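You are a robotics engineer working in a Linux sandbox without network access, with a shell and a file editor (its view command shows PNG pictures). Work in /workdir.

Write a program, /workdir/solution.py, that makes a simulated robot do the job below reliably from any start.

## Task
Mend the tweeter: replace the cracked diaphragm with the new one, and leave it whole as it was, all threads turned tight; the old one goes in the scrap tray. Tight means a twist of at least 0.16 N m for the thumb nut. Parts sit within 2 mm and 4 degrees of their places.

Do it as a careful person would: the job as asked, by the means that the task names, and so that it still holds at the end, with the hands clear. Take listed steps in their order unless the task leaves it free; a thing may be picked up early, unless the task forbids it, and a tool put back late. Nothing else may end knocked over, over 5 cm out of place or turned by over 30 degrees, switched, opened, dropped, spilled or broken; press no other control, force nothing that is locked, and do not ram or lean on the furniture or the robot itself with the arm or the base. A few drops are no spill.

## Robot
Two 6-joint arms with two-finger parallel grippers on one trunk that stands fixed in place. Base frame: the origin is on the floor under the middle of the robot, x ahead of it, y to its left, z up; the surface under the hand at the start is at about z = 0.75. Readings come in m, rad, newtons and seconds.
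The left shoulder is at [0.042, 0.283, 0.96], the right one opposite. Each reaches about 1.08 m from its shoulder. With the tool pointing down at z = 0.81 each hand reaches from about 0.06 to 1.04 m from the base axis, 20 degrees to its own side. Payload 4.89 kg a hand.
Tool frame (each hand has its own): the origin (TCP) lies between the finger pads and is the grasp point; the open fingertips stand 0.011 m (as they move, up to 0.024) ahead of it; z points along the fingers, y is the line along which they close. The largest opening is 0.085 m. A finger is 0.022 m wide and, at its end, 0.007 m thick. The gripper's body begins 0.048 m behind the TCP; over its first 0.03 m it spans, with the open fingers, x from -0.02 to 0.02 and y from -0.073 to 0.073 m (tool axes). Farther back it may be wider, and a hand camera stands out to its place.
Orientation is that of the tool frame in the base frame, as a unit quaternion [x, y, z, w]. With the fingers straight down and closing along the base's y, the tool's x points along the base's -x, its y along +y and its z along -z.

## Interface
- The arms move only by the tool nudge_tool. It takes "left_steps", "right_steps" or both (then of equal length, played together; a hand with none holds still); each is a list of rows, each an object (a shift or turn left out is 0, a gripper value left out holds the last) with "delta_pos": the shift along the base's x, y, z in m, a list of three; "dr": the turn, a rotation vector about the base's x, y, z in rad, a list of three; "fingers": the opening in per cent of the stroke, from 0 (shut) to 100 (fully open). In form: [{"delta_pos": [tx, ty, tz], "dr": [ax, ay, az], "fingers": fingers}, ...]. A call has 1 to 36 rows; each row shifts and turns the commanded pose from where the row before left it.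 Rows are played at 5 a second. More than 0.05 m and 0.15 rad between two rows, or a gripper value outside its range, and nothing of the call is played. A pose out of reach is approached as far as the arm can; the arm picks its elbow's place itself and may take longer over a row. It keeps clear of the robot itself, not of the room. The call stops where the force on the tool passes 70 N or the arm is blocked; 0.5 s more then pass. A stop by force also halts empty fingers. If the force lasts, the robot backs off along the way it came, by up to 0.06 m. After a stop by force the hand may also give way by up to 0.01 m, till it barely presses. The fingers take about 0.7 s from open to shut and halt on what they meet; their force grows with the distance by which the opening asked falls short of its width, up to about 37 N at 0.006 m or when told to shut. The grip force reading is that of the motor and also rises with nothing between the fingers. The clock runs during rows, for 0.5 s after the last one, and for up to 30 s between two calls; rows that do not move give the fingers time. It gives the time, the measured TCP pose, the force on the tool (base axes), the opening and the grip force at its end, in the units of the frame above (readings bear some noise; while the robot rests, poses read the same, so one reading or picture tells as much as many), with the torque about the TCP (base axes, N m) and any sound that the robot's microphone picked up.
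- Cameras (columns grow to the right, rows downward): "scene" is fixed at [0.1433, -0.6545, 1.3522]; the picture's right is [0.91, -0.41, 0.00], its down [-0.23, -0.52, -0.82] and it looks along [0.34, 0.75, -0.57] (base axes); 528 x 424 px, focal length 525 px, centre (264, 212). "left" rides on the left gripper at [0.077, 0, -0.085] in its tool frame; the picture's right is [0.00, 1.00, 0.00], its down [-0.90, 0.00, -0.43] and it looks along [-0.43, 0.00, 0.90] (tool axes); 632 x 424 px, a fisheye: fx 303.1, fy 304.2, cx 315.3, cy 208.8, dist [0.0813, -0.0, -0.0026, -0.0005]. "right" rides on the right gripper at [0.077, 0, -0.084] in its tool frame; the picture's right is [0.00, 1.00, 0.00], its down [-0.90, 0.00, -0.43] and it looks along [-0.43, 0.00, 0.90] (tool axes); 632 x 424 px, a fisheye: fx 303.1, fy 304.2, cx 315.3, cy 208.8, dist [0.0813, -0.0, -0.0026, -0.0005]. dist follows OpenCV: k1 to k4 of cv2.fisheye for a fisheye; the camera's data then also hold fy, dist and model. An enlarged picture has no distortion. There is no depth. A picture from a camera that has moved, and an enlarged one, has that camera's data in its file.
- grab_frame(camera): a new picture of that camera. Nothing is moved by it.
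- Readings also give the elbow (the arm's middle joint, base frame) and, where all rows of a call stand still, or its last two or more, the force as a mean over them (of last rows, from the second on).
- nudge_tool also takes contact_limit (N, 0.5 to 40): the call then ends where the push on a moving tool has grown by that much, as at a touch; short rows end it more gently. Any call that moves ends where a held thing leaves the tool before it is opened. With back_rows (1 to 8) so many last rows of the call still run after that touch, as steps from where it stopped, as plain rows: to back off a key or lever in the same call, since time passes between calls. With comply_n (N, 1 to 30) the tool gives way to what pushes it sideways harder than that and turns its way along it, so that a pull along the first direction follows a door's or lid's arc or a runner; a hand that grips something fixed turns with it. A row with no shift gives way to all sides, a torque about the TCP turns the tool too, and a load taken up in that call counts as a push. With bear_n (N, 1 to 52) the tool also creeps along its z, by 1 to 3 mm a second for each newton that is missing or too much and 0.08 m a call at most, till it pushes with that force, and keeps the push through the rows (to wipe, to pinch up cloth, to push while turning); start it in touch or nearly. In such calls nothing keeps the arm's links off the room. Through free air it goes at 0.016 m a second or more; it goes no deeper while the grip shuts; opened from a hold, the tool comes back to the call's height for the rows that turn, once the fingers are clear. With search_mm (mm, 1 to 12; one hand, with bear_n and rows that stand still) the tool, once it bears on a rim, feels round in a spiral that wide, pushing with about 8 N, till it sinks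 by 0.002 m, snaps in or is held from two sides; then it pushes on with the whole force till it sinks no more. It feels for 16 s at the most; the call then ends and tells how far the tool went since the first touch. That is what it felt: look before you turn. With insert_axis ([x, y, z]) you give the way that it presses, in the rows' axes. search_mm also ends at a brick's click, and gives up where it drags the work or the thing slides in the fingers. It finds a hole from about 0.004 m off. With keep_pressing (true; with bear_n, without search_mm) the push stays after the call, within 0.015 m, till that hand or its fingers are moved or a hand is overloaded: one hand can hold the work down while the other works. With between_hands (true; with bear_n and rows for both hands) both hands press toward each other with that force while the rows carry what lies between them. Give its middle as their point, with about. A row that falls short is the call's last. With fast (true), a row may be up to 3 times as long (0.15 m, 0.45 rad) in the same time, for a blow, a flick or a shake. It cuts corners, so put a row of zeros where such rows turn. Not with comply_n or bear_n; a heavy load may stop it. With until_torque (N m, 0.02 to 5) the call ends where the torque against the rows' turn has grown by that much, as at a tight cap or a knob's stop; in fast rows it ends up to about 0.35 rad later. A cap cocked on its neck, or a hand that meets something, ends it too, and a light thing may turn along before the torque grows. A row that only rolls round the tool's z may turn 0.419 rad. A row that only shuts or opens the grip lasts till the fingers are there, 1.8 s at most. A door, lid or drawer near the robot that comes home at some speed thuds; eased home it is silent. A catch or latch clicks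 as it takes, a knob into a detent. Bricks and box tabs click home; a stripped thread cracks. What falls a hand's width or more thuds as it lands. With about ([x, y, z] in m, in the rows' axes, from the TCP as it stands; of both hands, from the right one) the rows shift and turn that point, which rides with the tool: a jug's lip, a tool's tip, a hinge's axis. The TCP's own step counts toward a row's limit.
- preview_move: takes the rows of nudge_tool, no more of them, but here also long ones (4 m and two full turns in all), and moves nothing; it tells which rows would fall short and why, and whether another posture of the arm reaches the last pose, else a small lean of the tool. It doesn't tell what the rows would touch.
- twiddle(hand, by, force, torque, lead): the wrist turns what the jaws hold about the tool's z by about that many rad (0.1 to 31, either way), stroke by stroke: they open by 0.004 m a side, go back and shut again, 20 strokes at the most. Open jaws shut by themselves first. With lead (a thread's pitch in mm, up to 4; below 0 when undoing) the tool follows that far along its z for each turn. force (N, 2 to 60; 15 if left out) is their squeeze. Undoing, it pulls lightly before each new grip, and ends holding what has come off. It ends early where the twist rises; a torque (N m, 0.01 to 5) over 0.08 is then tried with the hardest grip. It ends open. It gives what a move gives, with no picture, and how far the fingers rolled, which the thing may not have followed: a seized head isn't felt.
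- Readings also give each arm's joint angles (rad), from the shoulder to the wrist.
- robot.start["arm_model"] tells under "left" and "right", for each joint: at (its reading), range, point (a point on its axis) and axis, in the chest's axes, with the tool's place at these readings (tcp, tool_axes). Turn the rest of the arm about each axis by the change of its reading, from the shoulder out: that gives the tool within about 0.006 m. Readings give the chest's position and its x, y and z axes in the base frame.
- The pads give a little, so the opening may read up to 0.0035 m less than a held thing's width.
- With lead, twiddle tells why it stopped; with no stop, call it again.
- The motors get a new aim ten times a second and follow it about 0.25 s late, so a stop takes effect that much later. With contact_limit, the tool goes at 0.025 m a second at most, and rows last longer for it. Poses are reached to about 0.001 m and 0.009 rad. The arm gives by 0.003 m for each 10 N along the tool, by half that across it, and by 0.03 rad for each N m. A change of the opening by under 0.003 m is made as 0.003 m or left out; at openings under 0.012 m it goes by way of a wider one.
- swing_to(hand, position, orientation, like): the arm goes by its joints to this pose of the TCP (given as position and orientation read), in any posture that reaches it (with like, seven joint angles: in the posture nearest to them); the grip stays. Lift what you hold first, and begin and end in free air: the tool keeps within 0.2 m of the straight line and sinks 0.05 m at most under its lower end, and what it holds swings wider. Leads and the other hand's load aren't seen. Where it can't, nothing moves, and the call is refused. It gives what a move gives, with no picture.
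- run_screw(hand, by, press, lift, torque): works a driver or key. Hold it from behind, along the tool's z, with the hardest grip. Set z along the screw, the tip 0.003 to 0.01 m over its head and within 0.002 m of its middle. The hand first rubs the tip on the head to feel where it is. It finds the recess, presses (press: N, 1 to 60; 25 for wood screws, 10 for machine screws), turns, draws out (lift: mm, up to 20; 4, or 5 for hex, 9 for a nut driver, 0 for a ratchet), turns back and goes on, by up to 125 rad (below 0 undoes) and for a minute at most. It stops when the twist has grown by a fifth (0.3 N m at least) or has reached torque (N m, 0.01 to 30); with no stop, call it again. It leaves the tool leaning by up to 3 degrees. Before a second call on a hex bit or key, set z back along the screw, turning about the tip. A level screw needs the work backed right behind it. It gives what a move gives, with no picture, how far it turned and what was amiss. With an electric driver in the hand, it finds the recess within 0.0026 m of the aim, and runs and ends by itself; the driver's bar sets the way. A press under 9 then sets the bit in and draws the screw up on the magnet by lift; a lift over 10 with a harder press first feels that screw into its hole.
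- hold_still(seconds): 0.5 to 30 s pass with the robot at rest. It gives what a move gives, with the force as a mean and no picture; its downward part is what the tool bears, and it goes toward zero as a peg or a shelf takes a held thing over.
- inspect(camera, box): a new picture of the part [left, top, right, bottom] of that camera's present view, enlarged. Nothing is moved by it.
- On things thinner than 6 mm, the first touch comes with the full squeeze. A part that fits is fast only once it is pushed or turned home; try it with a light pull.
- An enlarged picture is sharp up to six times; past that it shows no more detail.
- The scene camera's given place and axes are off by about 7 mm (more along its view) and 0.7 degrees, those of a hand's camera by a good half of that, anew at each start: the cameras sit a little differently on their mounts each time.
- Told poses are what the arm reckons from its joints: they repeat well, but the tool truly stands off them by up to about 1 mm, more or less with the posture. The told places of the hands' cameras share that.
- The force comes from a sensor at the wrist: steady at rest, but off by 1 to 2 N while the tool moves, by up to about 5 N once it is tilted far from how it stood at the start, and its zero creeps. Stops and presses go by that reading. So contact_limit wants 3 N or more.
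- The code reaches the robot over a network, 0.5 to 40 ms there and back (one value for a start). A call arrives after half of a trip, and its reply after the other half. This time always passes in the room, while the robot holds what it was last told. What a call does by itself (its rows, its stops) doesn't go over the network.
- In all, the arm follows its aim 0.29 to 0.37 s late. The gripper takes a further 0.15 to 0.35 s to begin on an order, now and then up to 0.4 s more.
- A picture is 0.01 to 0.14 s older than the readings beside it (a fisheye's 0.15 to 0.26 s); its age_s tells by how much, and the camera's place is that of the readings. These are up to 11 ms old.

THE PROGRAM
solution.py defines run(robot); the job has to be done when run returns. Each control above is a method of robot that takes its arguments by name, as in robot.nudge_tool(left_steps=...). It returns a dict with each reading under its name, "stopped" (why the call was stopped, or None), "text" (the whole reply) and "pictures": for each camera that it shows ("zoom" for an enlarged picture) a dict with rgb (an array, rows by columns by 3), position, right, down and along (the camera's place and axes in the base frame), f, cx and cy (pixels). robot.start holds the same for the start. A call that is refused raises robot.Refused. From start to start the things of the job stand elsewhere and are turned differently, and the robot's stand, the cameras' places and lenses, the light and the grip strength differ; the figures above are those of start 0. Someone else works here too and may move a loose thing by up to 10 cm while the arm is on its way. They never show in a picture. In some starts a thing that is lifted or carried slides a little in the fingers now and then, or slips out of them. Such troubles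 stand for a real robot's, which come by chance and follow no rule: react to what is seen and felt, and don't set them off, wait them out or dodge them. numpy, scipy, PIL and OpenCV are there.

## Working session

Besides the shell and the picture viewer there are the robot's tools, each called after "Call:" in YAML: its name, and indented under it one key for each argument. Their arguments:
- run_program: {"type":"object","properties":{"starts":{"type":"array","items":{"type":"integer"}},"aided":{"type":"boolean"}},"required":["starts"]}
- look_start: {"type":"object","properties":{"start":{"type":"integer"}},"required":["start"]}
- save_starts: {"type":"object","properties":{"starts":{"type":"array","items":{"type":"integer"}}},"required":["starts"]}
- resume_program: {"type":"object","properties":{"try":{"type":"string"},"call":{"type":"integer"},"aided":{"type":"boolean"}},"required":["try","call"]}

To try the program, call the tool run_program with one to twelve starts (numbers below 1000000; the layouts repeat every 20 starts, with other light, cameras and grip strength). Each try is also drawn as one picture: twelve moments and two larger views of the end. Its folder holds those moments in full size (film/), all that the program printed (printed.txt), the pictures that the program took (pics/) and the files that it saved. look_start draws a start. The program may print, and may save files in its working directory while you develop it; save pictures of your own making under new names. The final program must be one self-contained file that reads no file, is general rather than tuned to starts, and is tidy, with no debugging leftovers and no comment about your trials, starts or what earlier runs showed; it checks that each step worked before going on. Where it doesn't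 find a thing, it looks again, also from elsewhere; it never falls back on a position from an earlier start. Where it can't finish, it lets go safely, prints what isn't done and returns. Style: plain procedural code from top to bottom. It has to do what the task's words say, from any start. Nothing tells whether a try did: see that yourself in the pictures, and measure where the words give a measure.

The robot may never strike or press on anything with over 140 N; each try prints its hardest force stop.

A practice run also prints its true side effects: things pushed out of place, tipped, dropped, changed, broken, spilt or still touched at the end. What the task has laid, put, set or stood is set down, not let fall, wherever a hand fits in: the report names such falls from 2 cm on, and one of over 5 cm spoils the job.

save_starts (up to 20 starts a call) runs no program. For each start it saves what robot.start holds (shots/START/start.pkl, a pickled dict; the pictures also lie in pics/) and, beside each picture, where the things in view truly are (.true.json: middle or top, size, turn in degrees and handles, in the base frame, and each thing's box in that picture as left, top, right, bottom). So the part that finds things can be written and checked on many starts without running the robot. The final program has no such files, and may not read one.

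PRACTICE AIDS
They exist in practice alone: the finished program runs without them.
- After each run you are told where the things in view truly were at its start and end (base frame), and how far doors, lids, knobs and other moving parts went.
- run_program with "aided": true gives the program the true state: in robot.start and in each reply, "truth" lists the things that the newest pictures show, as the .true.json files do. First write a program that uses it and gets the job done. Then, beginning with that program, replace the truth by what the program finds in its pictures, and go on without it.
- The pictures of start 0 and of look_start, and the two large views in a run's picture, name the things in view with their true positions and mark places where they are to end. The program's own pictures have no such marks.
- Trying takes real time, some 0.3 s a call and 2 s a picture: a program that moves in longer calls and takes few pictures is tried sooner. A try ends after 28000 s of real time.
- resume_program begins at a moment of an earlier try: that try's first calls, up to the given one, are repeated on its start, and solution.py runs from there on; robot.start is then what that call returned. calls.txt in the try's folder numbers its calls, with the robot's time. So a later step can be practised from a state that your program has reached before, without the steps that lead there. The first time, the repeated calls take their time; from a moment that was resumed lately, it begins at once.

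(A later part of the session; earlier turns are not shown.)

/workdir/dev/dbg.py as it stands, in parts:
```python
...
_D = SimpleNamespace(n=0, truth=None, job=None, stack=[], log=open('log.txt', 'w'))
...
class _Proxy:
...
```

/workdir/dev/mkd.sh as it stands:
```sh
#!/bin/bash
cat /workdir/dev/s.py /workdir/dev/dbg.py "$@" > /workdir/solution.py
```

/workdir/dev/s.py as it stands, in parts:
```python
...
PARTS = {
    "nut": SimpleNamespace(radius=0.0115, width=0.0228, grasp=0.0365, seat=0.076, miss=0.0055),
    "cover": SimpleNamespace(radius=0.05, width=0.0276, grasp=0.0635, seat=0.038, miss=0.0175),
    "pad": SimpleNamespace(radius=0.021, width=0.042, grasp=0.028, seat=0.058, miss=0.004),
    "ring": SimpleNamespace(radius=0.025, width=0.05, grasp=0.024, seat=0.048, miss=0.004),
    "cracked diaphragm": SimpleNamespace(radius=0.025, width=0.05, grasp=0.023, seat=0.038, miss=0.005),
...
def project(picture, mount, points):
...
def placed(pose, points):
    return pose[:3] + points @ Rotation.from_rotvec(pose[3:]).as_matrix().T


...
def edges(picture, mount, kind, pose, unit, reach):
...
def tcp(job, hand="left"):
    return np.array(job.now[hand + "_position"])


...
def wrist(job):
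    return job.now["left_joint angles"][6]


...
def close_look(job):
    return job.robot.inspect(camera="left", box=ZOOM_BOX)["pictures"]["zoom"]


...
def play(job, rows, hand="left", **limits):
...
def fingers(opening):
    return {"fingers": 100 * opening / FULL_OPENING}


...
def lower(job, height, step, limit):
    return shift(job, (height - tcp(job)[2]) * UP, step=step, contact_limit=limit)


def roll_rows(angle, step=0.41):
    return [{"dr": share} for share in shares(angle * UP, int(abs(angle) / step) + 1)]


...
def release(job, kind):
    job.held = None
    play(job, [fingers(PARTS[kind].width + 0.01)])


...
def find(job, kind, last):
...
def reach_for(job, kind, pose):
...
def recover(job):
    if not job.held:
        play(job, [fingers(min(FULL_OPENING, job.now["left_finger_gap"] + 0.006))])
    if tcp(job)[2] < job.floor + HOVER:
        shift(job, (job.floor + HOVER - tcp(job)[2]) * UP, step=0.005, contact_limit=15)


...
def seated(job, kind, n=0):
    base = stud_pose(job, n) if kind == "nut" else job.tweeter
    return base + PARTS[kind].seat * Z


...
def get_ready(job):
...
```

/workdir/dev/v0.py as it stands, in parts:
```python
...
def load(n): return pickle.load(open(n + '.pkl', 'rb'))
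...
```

```bash
cd /workdir/runs; for s in 013_start5 013_start42; do grep "screw_on.*\[0.22\]" $s/log.txt | cut -c25-175; done;  n=$(grep -n "^== put_nut_on \[0\]" 013_start5/log.txt | head -1 | cut -d: -f1); sed -n "$((n+12)),$((n+48))p" 013_start5/log.txt | grep -v "pic [0-9]* insp" | sed 's/STOP.*/STOP/; s/w=\[0. 0. 0.\]//; s/q6=[-0-9.]*//' | cut -c1-170
```

```text
 t=825.1 d=[0. 0. 0.] w=[ 0.     0.    -1.799]  [0.22] -> p=[0.4301 0.1298 0.8735] q6=2.534 F=[0.1, 0.2, -0.4] Tz=-0.14 gap=0.0212 g=34.0 STOP stopped 
 t=942.0 d=[0. 0. 0.] w=[ 0.     0.    -1.786]  [0.22] -> p=[0.3741 0.161  0.8722] q6=2.524 F=[-0.7, -1.4, 0.5] Tz=-0.14 gap=0.0212 g=34.0 STOP stopped
 t=1069.7 d=[0. 0. 0.] w=[ 0.     0.    -1.798]  [0.22] -> p=[0.3746 0.0977 0.8712] q6=2.512 F=[0.6, -0.5, -0.7] Tz=-0.16 gap=0.0212 g=33.4 STOP stoppe
 t=814.2 d=[0. 0. 0.] w=[ 0.     0.    -1.785]  [0.22] -> p=[0.429  0.0807 0.8696] q6=2.51 F=[0.2, -0.4, -0.6] Tz=-0.15 gap=0.0211 g=38.8 STOP stopped 
 t=938.7 d=[0. 0. 0.] w=[ 0.     0.    -1.799]  [0.22] -> p=[0.3735 0.1125 0.8706] q6=2.538 F=[-0.2, -0.4, -0.2] Tz=-0.17 gap=0.0211 g=41.1 STOP stoppe
 t=1054.2 d=[0. 0. 0.] w=[ 0.     0.    -1.799]  [0.22] -> p=[0.3739 0.0478 0.8709] q6=2.733 F=[0.5, -0.2, -0.6] Tz=-0.19 gap=0.0226 g=42.0 STOP stoppe
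  reach_for/align        t=591.2 d=[0.2 0.2 0. ]    -> p=[0.3317 0.0359 0.7966]  F=[-0.1, -0.6, -0.3] Tz=0.01 gap=0.034 g=0.0  
  fetch/squeeze          t=592.6 d=[0. 0. 0.] w=[0 0 0] [18.8]  -> p=[0.3316 0.0362 0.7967]  F=[-0.8, -0.4, 0.1] Tz=0.0 gap=0.0212 g=17.4  
  insert/carry           t=594.1 d=[  0.    0.  107.5]    -> p=[0.3314 0.0365 0.9037]  F=[-0.1, -0.1, -1.4] Tz=-0.02 gap=0.0212 g=17.8  
  insert/carry           t=595.5 d=[99.  93.   0.5] w=[0.002 0.    0.   ]   -> p=[0.4302 0.1298 0.9043]  F=[-0.3, -0.4, -1.0] Tz=0.0 gap=0.0212 g=17.5  
  put_nut_on/insert      t=597.5 d=[0. 0. 0.] w=[0.    0.    2.475]   -> p=[0.4306 0.1296 0.904 ]  F=[-0.5, -0.1, -1.3] Tz=0.0 gap=0.0212 g=17.4  
  put_nut_on/insert      t=598.5 d=[0. 0. 0.]    -> p=[0.4306 0.1296 0.904 ]  F=[-0.5, -0.1, -1.2] Tz=0.0 gap=0.0212 g=17.5  
   see nut pic 56 0.12s  | q=0.75 [0.4297 0.1303 0.8622] [  0.    0.  141.7] col=[34.14  0.86] err=[-1.3  1.3 -2.8] yaw=120.0 tilt=1
  insert/hold_over       t=599.4 d=[ 0.7 -0.7  0. ]    -> p=[0.4314 0.1289 0.9037]  F=[-0.4, -0.7, -1.2] Tz=0.0 gap=0.0212 g=17.5  
  put_nut_on/insert      t=600.6 d=[  0.    0.  -11.2]   [4] -> p=[0.4314 0.1289 0.8936]  F=[-0.2, -0.3, -0.8] Tz=0.01 gap=0.0212 g=18.1  
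  put_nut_on/insert      t=601.6 d=[0. 0. 0.]    -> p=[0.4313 0.1289 0.8936]  F=[0.0, -0.2, -0.6] Tz=0.01 gap=0.0212 g=17.5  
   see nut pic 57 0.09s  | q=0.79 [0.4299 0.1297 0.8512] [  0.    0.  141.6] col=[33.71  0.86] err=[-2.1  1.7 -2.8] yaw=120.0 tilt=1
  insert/hold_over       t=602.5 d=[ 0.5 -0.2  0. ]    -> p=[0.4321 0.1283 0.8931]  F=[0.0, -0.9, -0.8] Tz=0.01 gap=0.0212 g=17.4  
  insert/align           t=603.3 d=[-0.2  0.3  0. ]    -> p=[0.4314 0.1289 0.8933]  F=[-0.2, -0.3, -1.0] Tz=0.0 gap=0.0212 g=17.3  
  insert/align           t=604.1 d=[ 0.2 -0.1  0. ]    -> p=[0.4313 0.1289 0.8932]  F=[-0.7, -0.3, -0.7] Tz=0.0 gap=0.0212 g=17.8  
  insert/align           t=604.8 d=[ 0.3 -0.1  0. ]    -> p=[0.4325 0.1283 0.8928]  F=[0.0, -0.1, -0.4] Tz=0.0 gap=0.0212 g=17.0  
  insert/align           t=605.6 d=[-0.4  0.3  0. ]    -> p=[0.4315 0.129  0.8933]  F=[-0.2, -0.4, -0.5] Tz=-0.01 gap=0.0212 g=17.3  
  put_nut_on/insert      t=607.8 d=[  0.    0.  -11.7]   [4] -> p=[0.4319 0.1294 0.8871]  F=[-0.8, -0.7, 0.1] Tz=0.0 gap=0.0212 g=17.5 STOP
  put_nut_on/insert      t=608.8 d=[0. 0. 5.]    -> p=[0.4319 0.1296 0.8925]  F=[0.5, -0.7, -1.4] Tz=0.0 gap=0.0212 g=17.8  
  put_nut_on/insert      t=609.7 d=[0. 0. 0.]    -> p=[0.4318 0.1296 0.8923]  F=[0.3, -0.5, -1.3] Tz=0.0 gap=0.0212 g=17.1  
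   see nut pic 58 0.08s  | q=0.81 [0.4307 0.1301 0.8506] [  0.    0.  141.7] col=[33.65  0.86] err=[-1.3  1.1 -2.4] yaw=120.0 tilt=1
  insert/hold_over       t=610.6 d=[-0.3 -0.6  0. ]    -> p=[0.4319 0.128  0.8921]  F=[0.2, -0.4, -1.7] Tz=0.0 gap=0.0212 g=17.5  
  insert/align           t=611.4 d=[0.3 0.6 0. ]    -> p=[0.432  0.1295 0.8921]  F=[-0.2, -0.8, -1.9] Tz=0.0 gap=0.0212 g=17.8  
  insert/align           t=612.2 d=[ 0.2 -0.3  0. ]    -> p=[0.4327 0.129  0.892 ]  F=[-0.2, -0.8, -1.5] Tz=0.0 gap=0.0212 g=17.9  
  put_nut_on/insert      t=614.4 d=[  0.    0.  -11.1]   [4] -> p=[0.4327 0.1289 0.8873]  F=[-0.7, -0.9, 0.1] Tz=0.02 gap=0.0212 g=17.6 STOP
  put_nut_on/insert      t=615.4 d=[0.  0.  4.1]    -> p=[0.4327 0.129  0.8913]  F=[-1.1, -0.9, -1.7] Tz=0.0 gap=0.0212 g=17.1  
  insert/align           t=616.2 d=[-1.2  0.9  0. ]    -> p=[0.4316 0.1297 0.891 ]  F=[-0.6, -0.4, -0.8] Tz=0.0 gap=0.0212 g=17.0  
  put_nut_on/insert      t=617.9 d=[  0.    0.  -10.1]   [4] -> p=[0.4313 0.1297 0.887 ]  F=[0.1, -0.8, -0.3] Tz=0.0 gap=0.0212 g=17.6 STOP
  put_nut_on/insert      t=618.9 d=[0.  0.  4.4]    -> p=[0.4314 0.1297 0.8914]  F=[-0.8, -0.3, -0.9] Tz=0.0 gap=0.0212 g=17.4  
  insert/align           t=619.7 d=[-0.5 -0.4  0. ]    -> p=[0.4308 0.129  0.8913]  F=[-0.9, -0.3, -1.4] Tz=-0.01 gap=0.0212 g=17.0  
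  put_nut_on/insert      t=621.5 d=[  0.    0.  -10.4]   [4] -> p=[0.4309 0.1289 0.887 ]  F=[-0.4, -0.9, -0.4] Tz=0.01 gap=0.0212 g=17.8 STOP
  put_nut_on/insert      t=622.5 d=[0.  0.  4.4]    -> p=[0.4306 0.1292 0.8913]  F=[0.4, -1.0, -1.1] Tz=0.0 gap=0.0212 g=17.6  
  insert/align           t=623.3 d=[ 0.5 -0.7  0. ]    -> p=[0.4306 0.1293 0.8912]  F=[0.5, -0.9, -1.2] Tz=0.0 gap=0.0212 g=17.6  
  insert/align           t=624.1 d=[ 0.5 -0.7  0. ]    -> p=[0.4314 0.1284 0.891 ]  F=[0.6, -0.7, -0.8] Tz=0.0 gap=0.0212 g=17.4  
  put_nut_on/insert      t=626.3 d=[  0.    0.  -10.1]   [4] -> p=[0.4313 0.1284 0.8871]  F=[-0.1, -1.0, -0.7] Tz=0.01 gap=0.0212 g=17.8 STOP
```

```bash
cd /workdir/dev; cat > x1.py <<'EOF'


def run(robot):
    robot = _Proxy(robot)
    job = SimpleNamespace(robot=robot, now=robot.start, mount=np.zeros(6), floor=0.76, held=None, parked={})
    get_ready(job)
    first = True
    for yaw in (0, 1.5, -1.5):
        print('yaw', yaw)
        for x in (0.22, 0.25, 0.28, 0.31, 0.34, 0.37):
            line = ''
            for y in np.arange(-0.3, 0.61, 0.05):
                a = np.array([x, y, 0.92]) - tcp(job)
                r = robot.r.preview_move(left_steps=[{'delta_pos': a.round(4).tolist(), 'dr': [0, 0, yaw]}, {'delta_pos': [0, 0, -0.137]}])
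                bad = 'short' in r['text'] and 'no row' not in r['text'].lower()
                if first or (x == 0.28 and abs(y - 0.35) < 0.01 and yaw == 0): print({k: v for k, v in r.items() if k not in ('truth',)}); first = False
                line += 'X' if bad else '.'
            print(x, line)
    for n in (0, 1):
        pose = find(job, 'nut', seated(job, 'nut', n))
        reach_for(job, 'nut', pose)
        play(job, roll_rows(0.5 - wrist(job)))
        for sign, torques in ((1, (0.05, 0.1, 0.15, 0.2, 0.25)), (-1, (0.1, 0.16, 0.22, 0.22, 0.18, 0.28, 0.28, 0.34, 0.4, 0.5, 0.6, 0.7, 0.8))) if n == 0 else ((-1, (0.1, 0.13, 0.16, 0.19, 0.22, 0.25, 0.28)),):
            for T in torques:
                release(job, 'nut'); play(job, [fingers(0)]); q = wrist(job)
                st = play(job, roll_rows(sign * 0.9, 0.04), until_torque=T)
                close_look(job)
                t = min([t for t in _D.truth if t['name'] == 'thumb nut'], key=lambda t: np.linalg.norm(t['centre'][:2] - pose[:2]))
                m = [t['yaw'] for t in _D.truth if 'magnet' in t['name']]
                print(n, sign, T, 'turned', round(wrist(job) - q, 3), 'Tz', job.now['left_wrist_torque'][2], 'yaw', t['yaw'], m, bool(st), 'crack' in job.now['text'])
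                if sign > 0 and not st: break
                if abs(wrist(job)) > 1.9: release(job, 'nut'); play(job, roll_rows(-wrist(job)))
        release(job, 'nut'); recover(job)
EOF
bash mkd.sh x1.py
```

```text
(no output)
```

Call:
run_program:
  starts: [21]
  aided: true

```text
start 21: the program ran to its end; ended at 196 s after 486 calls; force stops 0; side effects: none; picture: runs/014_start21/film.png
truly, at the start (base frame, m): new diaphragm middle [0.387, -0.048, 0.768], turned -90.0 degrees; tweeter cover middle [0.342, 0.08, 0.822], turned -90.0 degrees; thumb nut middle [0.379, 0.08, 0.846], turned -90.0 degrees; thumb nut middle [0.324, 0.112, 0.846], turned -90.0 degrees; thumb nut middle [0.324, 0.048, 0.846], turned -90.0 degrees; scrap tray top [0.327, -0.165, 0.764], turned -90.0 degrees; heavy stapler lever middle [0.787, 0.285, 0.954], turned to -0.0 degrees (shut 0.0, open 32.0); label printer print key middle [0.763, 0.545, 0.836], slid to -0.0 (shut 0.0, open 0.003); pencil sharpener middle [0.84, 0.46, 0.807], turned -90.0 degrees; pencil sharpener plug middle [0.946, 0.4, 0.92], turned -90.0 degrees; pencil sharpener shavings tray middle [0.818, 0.46, 0.774], slid to 0.0 (shut 0.0, open 0.085); heavy stapler staple magazine middle [0.84, 0.284, 0.807], slid to 0.0 (shut 0.0, open 0.085); pencil middle [0.59, 0.425, 0.753], turned -90.0 degrees; label printer lid middle [0.843, 0.585, 0.841], turned to -0.0 degrees (shut 0.0, open 85.0); pencil middle [0.59, 0.449, 0.753], turned -90.0 degrees; heavy stapler middle [0.77, 0.285, 0.802], turned -90.0 degrees
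truly, at the end (base frame, m): new diaphragm middle [0.387, -0.048, 0.768], turned -90.0 degrees; tweeter cover middle [0.342, 0.08, 0.822], turned -91.0 degrees; thumb nut middle [0.379, 0.079, 0.846], turned -131.0 degrees; thumb nut middle [0.324, 0.112, 0.846], turned -113.0 degrees; thumb nut middle [0.323, 0.048, 0.846], turned -91.0 degrees; scrap tray top [0.327, -0.165, 0.764], turned -90.0 degrees; tweeter magnet middle [0.342, 0.08, 0.804], turned -91.0 degrees; repair work board middle [0.342, 0.08, 0.758], turned -90.0 degrees; tweeter leaflet middle [0.553, -0.001, 0.881], turned -88.0 degrees; paper roll middle [0.525, 0.255, 0.778], turned 180.0 degrees; scrap tray middle [0.327, -0.165, 0.772], turned -90.0 degrees; staple strip middle [0.53, 0.34, 0.755], turned -90.0 degrees; letter middle [0.568, -0.4, 0.752], turned -178.0 degrees; letter middle [0.568, -0.4, 0.751], turned 180.0 degrees; pencil middle [0.59, 0.425, 0.753], turned -90.0 degrees
truly, parts that move: heavy stapler lever turns from 0 (shut) to 32 (open) degrees: -0 at the start, -0 to -0 on the way, -0 at the end; label printer print key slides from 0 (shut) to 3 (open) mm: -0 at the start, -0 to -0 on the way, -0 at the end; pencil sharpener shavings tray slides from 0 (shut) to 85 (open) mm: 0 at the start, 0 to 0 on the way, 0 at the end; heavy stapler staple magazine slides from 0 (shut) to 85 (open) mm: 0 at the start, 0 to 0 on the way, 0 at the end; label printer lid turns from 0 (shut) to 85 (open) degrees: -0 at the start, -0 to -0 on the way, -0 at the end; adding machine plus key slides from 0 (shut) to 3 (open) mm: -0 at the start, -0 to -0 on the way, -0 at the end; adding machine minus key slides from 0 (shut) to 3 (open) mm: -0 at the start, -0 to -0 on the way, -0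 at the end; adding machine clear key slides from 0 (shut) to 3 (open) mm: -0 at the start, -0 to -0 on the way, -0 at the end
24, 0.0, 0.0] rad about the base axes)', 'left hand would fall short': 'row 1, 2 (row 1: the arm would meet the other arm; short by 0.092 m and 0.0 rad; no clear posture reaches the last pose from here; it does with the tool turned by [-0.524, 0.0, 0.0] rad about the base axes)', 'pictures': {}}
0.22 XXX........XXXXXXXX
0.25 XX.........XXXXXXXX
{'stopped': None, 'text': "left hand would fall short: row 2 (row 2: the arm would meet the robot's body; short by 0.061 m and 0.0 rad; another posture of the arm reaches the last pose)", 'left hand would fall short': "row 2 (row 2: the arm would meet the robot's body; short by 0.061 m and 0.0 rad; another posture of the arm reaches the last pose)", 'pictures': {}}
0.28 XX..........XXXXXX.
0.31 .............XXXX..
0.34 ...................
0.37 ...................
yaw 1.5
0.22 XX..XXXXXXXXXXXXXXX
0.25 XX.........XXXXXXXX
0.28 ............XXXXXX.
0.31 .............XXXX..
0.34 ...................
0.37 ...................
yaw -1.5
0.22 XX.....XXXXXXXXXXXX
0.25 XX.........XXXXXXXX
0.28 ............XXXXXX.
0.31 .............XXXX..
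0.34 ...................
0.37 ...................
0 1 0.05 turned 0.075 Tz 0.02 yaw -86.0 [-90.0] True False
0 1 0.1 turned 0.897 Tz -0.02 yaw -34.0 [-90.0] False False
0 -1 0.1 turned -0.894 Tz 0.06 yaw -85.0 [-90.0] False False
0 -1 0.16 turned -0.326 Tz -0.15 yaw -104.0 [-90.0] True False
0 -1 0.22 turned -0.061 Tz -0.18 yaw -107.0 [-90.0] True False
0 -1 0.22 turned -0.373 Tz -0.17 yaw -108.0 [-90.0] True False
0 -1 0.18 turned -0.014 Tz -0.22 yaw -108.0 [-90.0] True False
0 -1 0.28 turned -0.055 Tz -0.22 yaw -111.0 [-90.0] True False
0 -1 0.28 turned -0.028 Tz -0.26 yaw -113.0 [-90.0] True False
0 -1 0.34 turned -0.061 Tz -0.2 yaw -115.0 [-90.0] True False
0 -1 0.4 turned -0.045 Tz -0.19 yaw -118.0 [-90.0] True False
0 -1 0.5 turned -0.091 Tz -0.03 yaw -121.0 [-90.0] True False
0 -1 0.6 turned -0.883 Tz 0.41 yaw -127.0 [-90.0] False False
0 -1 0.7 turned -0.885 Tz 0.49 yaw -129.0 [-91.0] False False
0 -1 0.8 turned -0.889 Tz 0.29 yaw -131.0 [-91.0] False False
1 -1 0.1 turned -0.085 Tz -0.07 yaw -96.0 [-91.0] True False
1 -1 0.13 turned -0.061 Tz -0.09 yaw -99.0 [-91.0] True False
1 -1 0.16 turned -0.072 Tz -0.15 yaw -103.0 [-91.0] True False
1 -1 0.19 turned -0.056 Tz -0.15 yaw -106.0 [-91.0] True False
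1 -1 0.22 turned -0.036 Tz -0.12 yaw -108.0 [-91.0] True False
1 -1 0.25 turned -0.455 Tz -0.21 yaw -111.0 [-91.0] True False
1 -1 0.28 turned -0.036 Tz -0.23 yaw -113.0 [-91.0] True False
```

```bash
cd /workdir/dev; cat > an.py <<'EOF'
import sys; sys.dont_write_bytecode = True
import pickle, glob, os, cv2, numpy as np
from scipy.spatial.transform import Rotation
np.set_printoptions(precision=2, suppress=True, linewidth=200)
NAME = {'nut': 'thumb nut', 'cover': 'tweeter cover', 'pad': 'damping pad', 'ring': 'spacer ring', 'magnet': 'tweeter magnet', 'stud': 'tweeter magnet'}
def pic(run, n):
    p = pickle.load(open(f'{run}/p{n:03d}.pkl', 'rb'))
    p['rgb'] = cv2.imdecode(p['png'], 1)[:, :, ::-1].copy(); p['tcp'] = np.array(p['now']['left_position']); p['R'] = Rotation.from_quat(p['now']['left_orientation'])
    return p
def sights(run):
    out = []
    with open(run + '/sight.pkl', 'rb') as f:
        while True:
            try: out.append(pickle.load(f))
            except EOFError: return out
def true(p, kind, near):
    ts = [t for t in p['truth'] or [] if t['name'] == NAME.get(kind, kind) and 'centre' in t]
    if not ts: return None, None
    t = min(ts, key=lambda t: np.linalg.norm(np.array(t['centre']) - near[:3]))
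    return np.array([*t['centre'][:2], t['foot_top_z'][0]]), t
def runs(*pats): return sorted(r for pat in pats for r in glob.glob('/workdir/runs/' + pat) if os.path.exists(r + '/sight.pkl'))
def grid(ims, cols, out='/workdir/pics/m.png'):
    while len(ims) % cols: ims.append(np.zeros_like(ims[0]))
    cv2.imwrite(out, np.vstack([np.hstack(ims[i:i + cols]) for i in range(0, len(ims), cols)])[:, :, ::-1])
def overlay(s, p, mount, kind, pose, size=380, text=''):
    im = p['rgb'].copy()
    pts, found, nn, good = s.edges(p, mount, kind, pose, 0.0003, 4)[:4]
    uv = s.project(p, mount, s.placed(pose, pts))
    lo, hi = uv.min(0), uv.max(0); mid = (lo + hi) / 2; h = (hi - lo).max() / 2 * 1.25 + 10; k = size / 2 / h
    im = cv2.warpAffine(im, np.array([[k, 0, size / 2 - mid[0] * k], [0, k, size / 2 - mid[1] * k]]), (size, size))
    for u, g, e in zip((uv - mid) * k + size / 2, good, np.abs(np.sum((uv - found) * nn, 1))): cv2.circle(im, tuple(np.round(u * 16).astype(int)), 22, (0, 255, 0) if g and e < 1.3 else (255, 0, 255), -1, cv2.LINE_AA, 4)
    cv2.putText(im, text, (3, 14), 0, 0.45, (255, 255, 0))
    return im
EOF
cat > t8.py <<'EOF'
from an import *
import s
ims = []
for run in runs('013*'):
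    last = None
    for g in sights(run):
        if 'in_hand' in g['stack']:
            p = pic(run, g['n']); T, t = true(p, g['kind'], g['guess'])
            key = (g['kind'], t['yaw'])
            loc = p['R'].inv().apply(T - p['tcp']) * 1e3 - [0, 0, s.PARTS[g['kind']].grasp * 1e3]
            if g['kind'] == 'nut':
                est = p['R'].inv().apply(g['out'][0][1][:3] - T) * 1e3
                if key != last:
                    print(run[-8:], g['n'], g['kind'], 'slide', loc, 'tilt', t['tilt'], 'err(tool)', est, 'gap', p['now']['left_finger_gap'])
                    ims.append(overlay(s, p, g['mount'], 'nut', g['out'][0][1], text=f"{run[-8:]} {g['n']}"))
            elif np.abs(loc).max() > 1.4: print(run[-8:], g['n'], g['kind'], 'slide', loc, 'tilt', t['tilt'])
            last = key
grid(ims[:20], 5)
EOF
python3 t8.py
```

```text
_start21 9 nut slide [ 0.45 -0.38  0.5 ] tilt 0 err(tool) [-0.45  0.48 -0.2 ] gap 0.0211
_start21 12 nut slide [-0.4   0.03  0.3 ] tilt 0 err(tool) [-0.05 -0.02  0.29] gap 0.0211
_start21 15 nut slide [0.3  0.27 0.6 ] tilt 0 err(tool) [-0.75 -0.07  0.79] gap 0.0224
_start42 9 nut slide [ 0.43 -1.07 -0.9 ] tilt 0 err(tool) [-2.06  0.69  2.91] gap 0.0222
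_start42 12 nut slide [-0.28 -0.98  0.01] tilt 0 err(tool) [-1.86  0.67  1.8 ] gap 0.0211
_start42 15 nut slide [ 0.47 -1.3  -0.1 ] tilt 0 err(tool) [-1.69  1.05  2.56] gap 0.0222
_start42 60 nut slide [-0.12  0.83 -1.  ] tilt 0 err(tool) [-4.23 -0.49  3.88] gap 0.0222
_start42 63 nut slide [-0.9   1.03 -1.01] tilt 2 err(tool) [-1.03 -0.86  0.83] gap 0.0222
_start42 64 nut slide [-0.61  0.29 -0.7 ] tilt 4 err(tool) [-0.3  -0.06 -1.03] gap 0.0211
_start42 68 nut slide [ 0.96  0.91 -0.5 ] tilt 0 err(tool) [-1.76 -0.67  1.54] gap 0.0211
_start42 72 nut slide [-0.45  0.79  0.7 ] tilt 1 err(tool) [-1.75 -0.36  2.07] gap 0.0222
3_start5 9 nut slide [ 0.84 -0.16 -0.3 ] tilt 0 err(tool) [-2.63 -0.16  1.99] gap 0.0212
3_start5 12 nut slide [ 0.93 -0.6  -0.6 ] tilt 0 err(tool) [-2.79  0.17  1.93] gap 0.0212
3_start5 15 nut slide [0.15 0.13 0.2 ] tilt 0 err(tool) [-1.69 -0.71  1.15] gap 0.022
3_start5 29 cracked diaphragm slide [1.85 0.08 0.1 ] tilt 0
3_start5 44 pad slide [ 1.84 -0.66  0.1 ] tilt 0
3_start5 45 pad slide [ 1.74 -0.76 -0.2 ] tilt 0
3_start5 51 cover slide [ 1.4  -0.05  0.1 ] tilt 0
3_start5 56 nut slide [0.61 0.   2.5 ] tilt 1 err(tool) [-1.8  -0.22  2.79] gap 0.0212
3_start5 59 nut slide [1.12 0.49 2.51] tilt 1 err(tool) [-2.31 -0.66  2.61] gap 0.0212
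3_start5 60 nut slide [ 0.34 -0.11  2.1 ] tilt 1 err(tool) [-1.55  0.15  2.65] gap 0.0212
3_start5 70 nut slide [0.59 0.72 0.3 ] tilt 0 err(tool) [-1.15 -0.8   1.58] gap 0.0212
```

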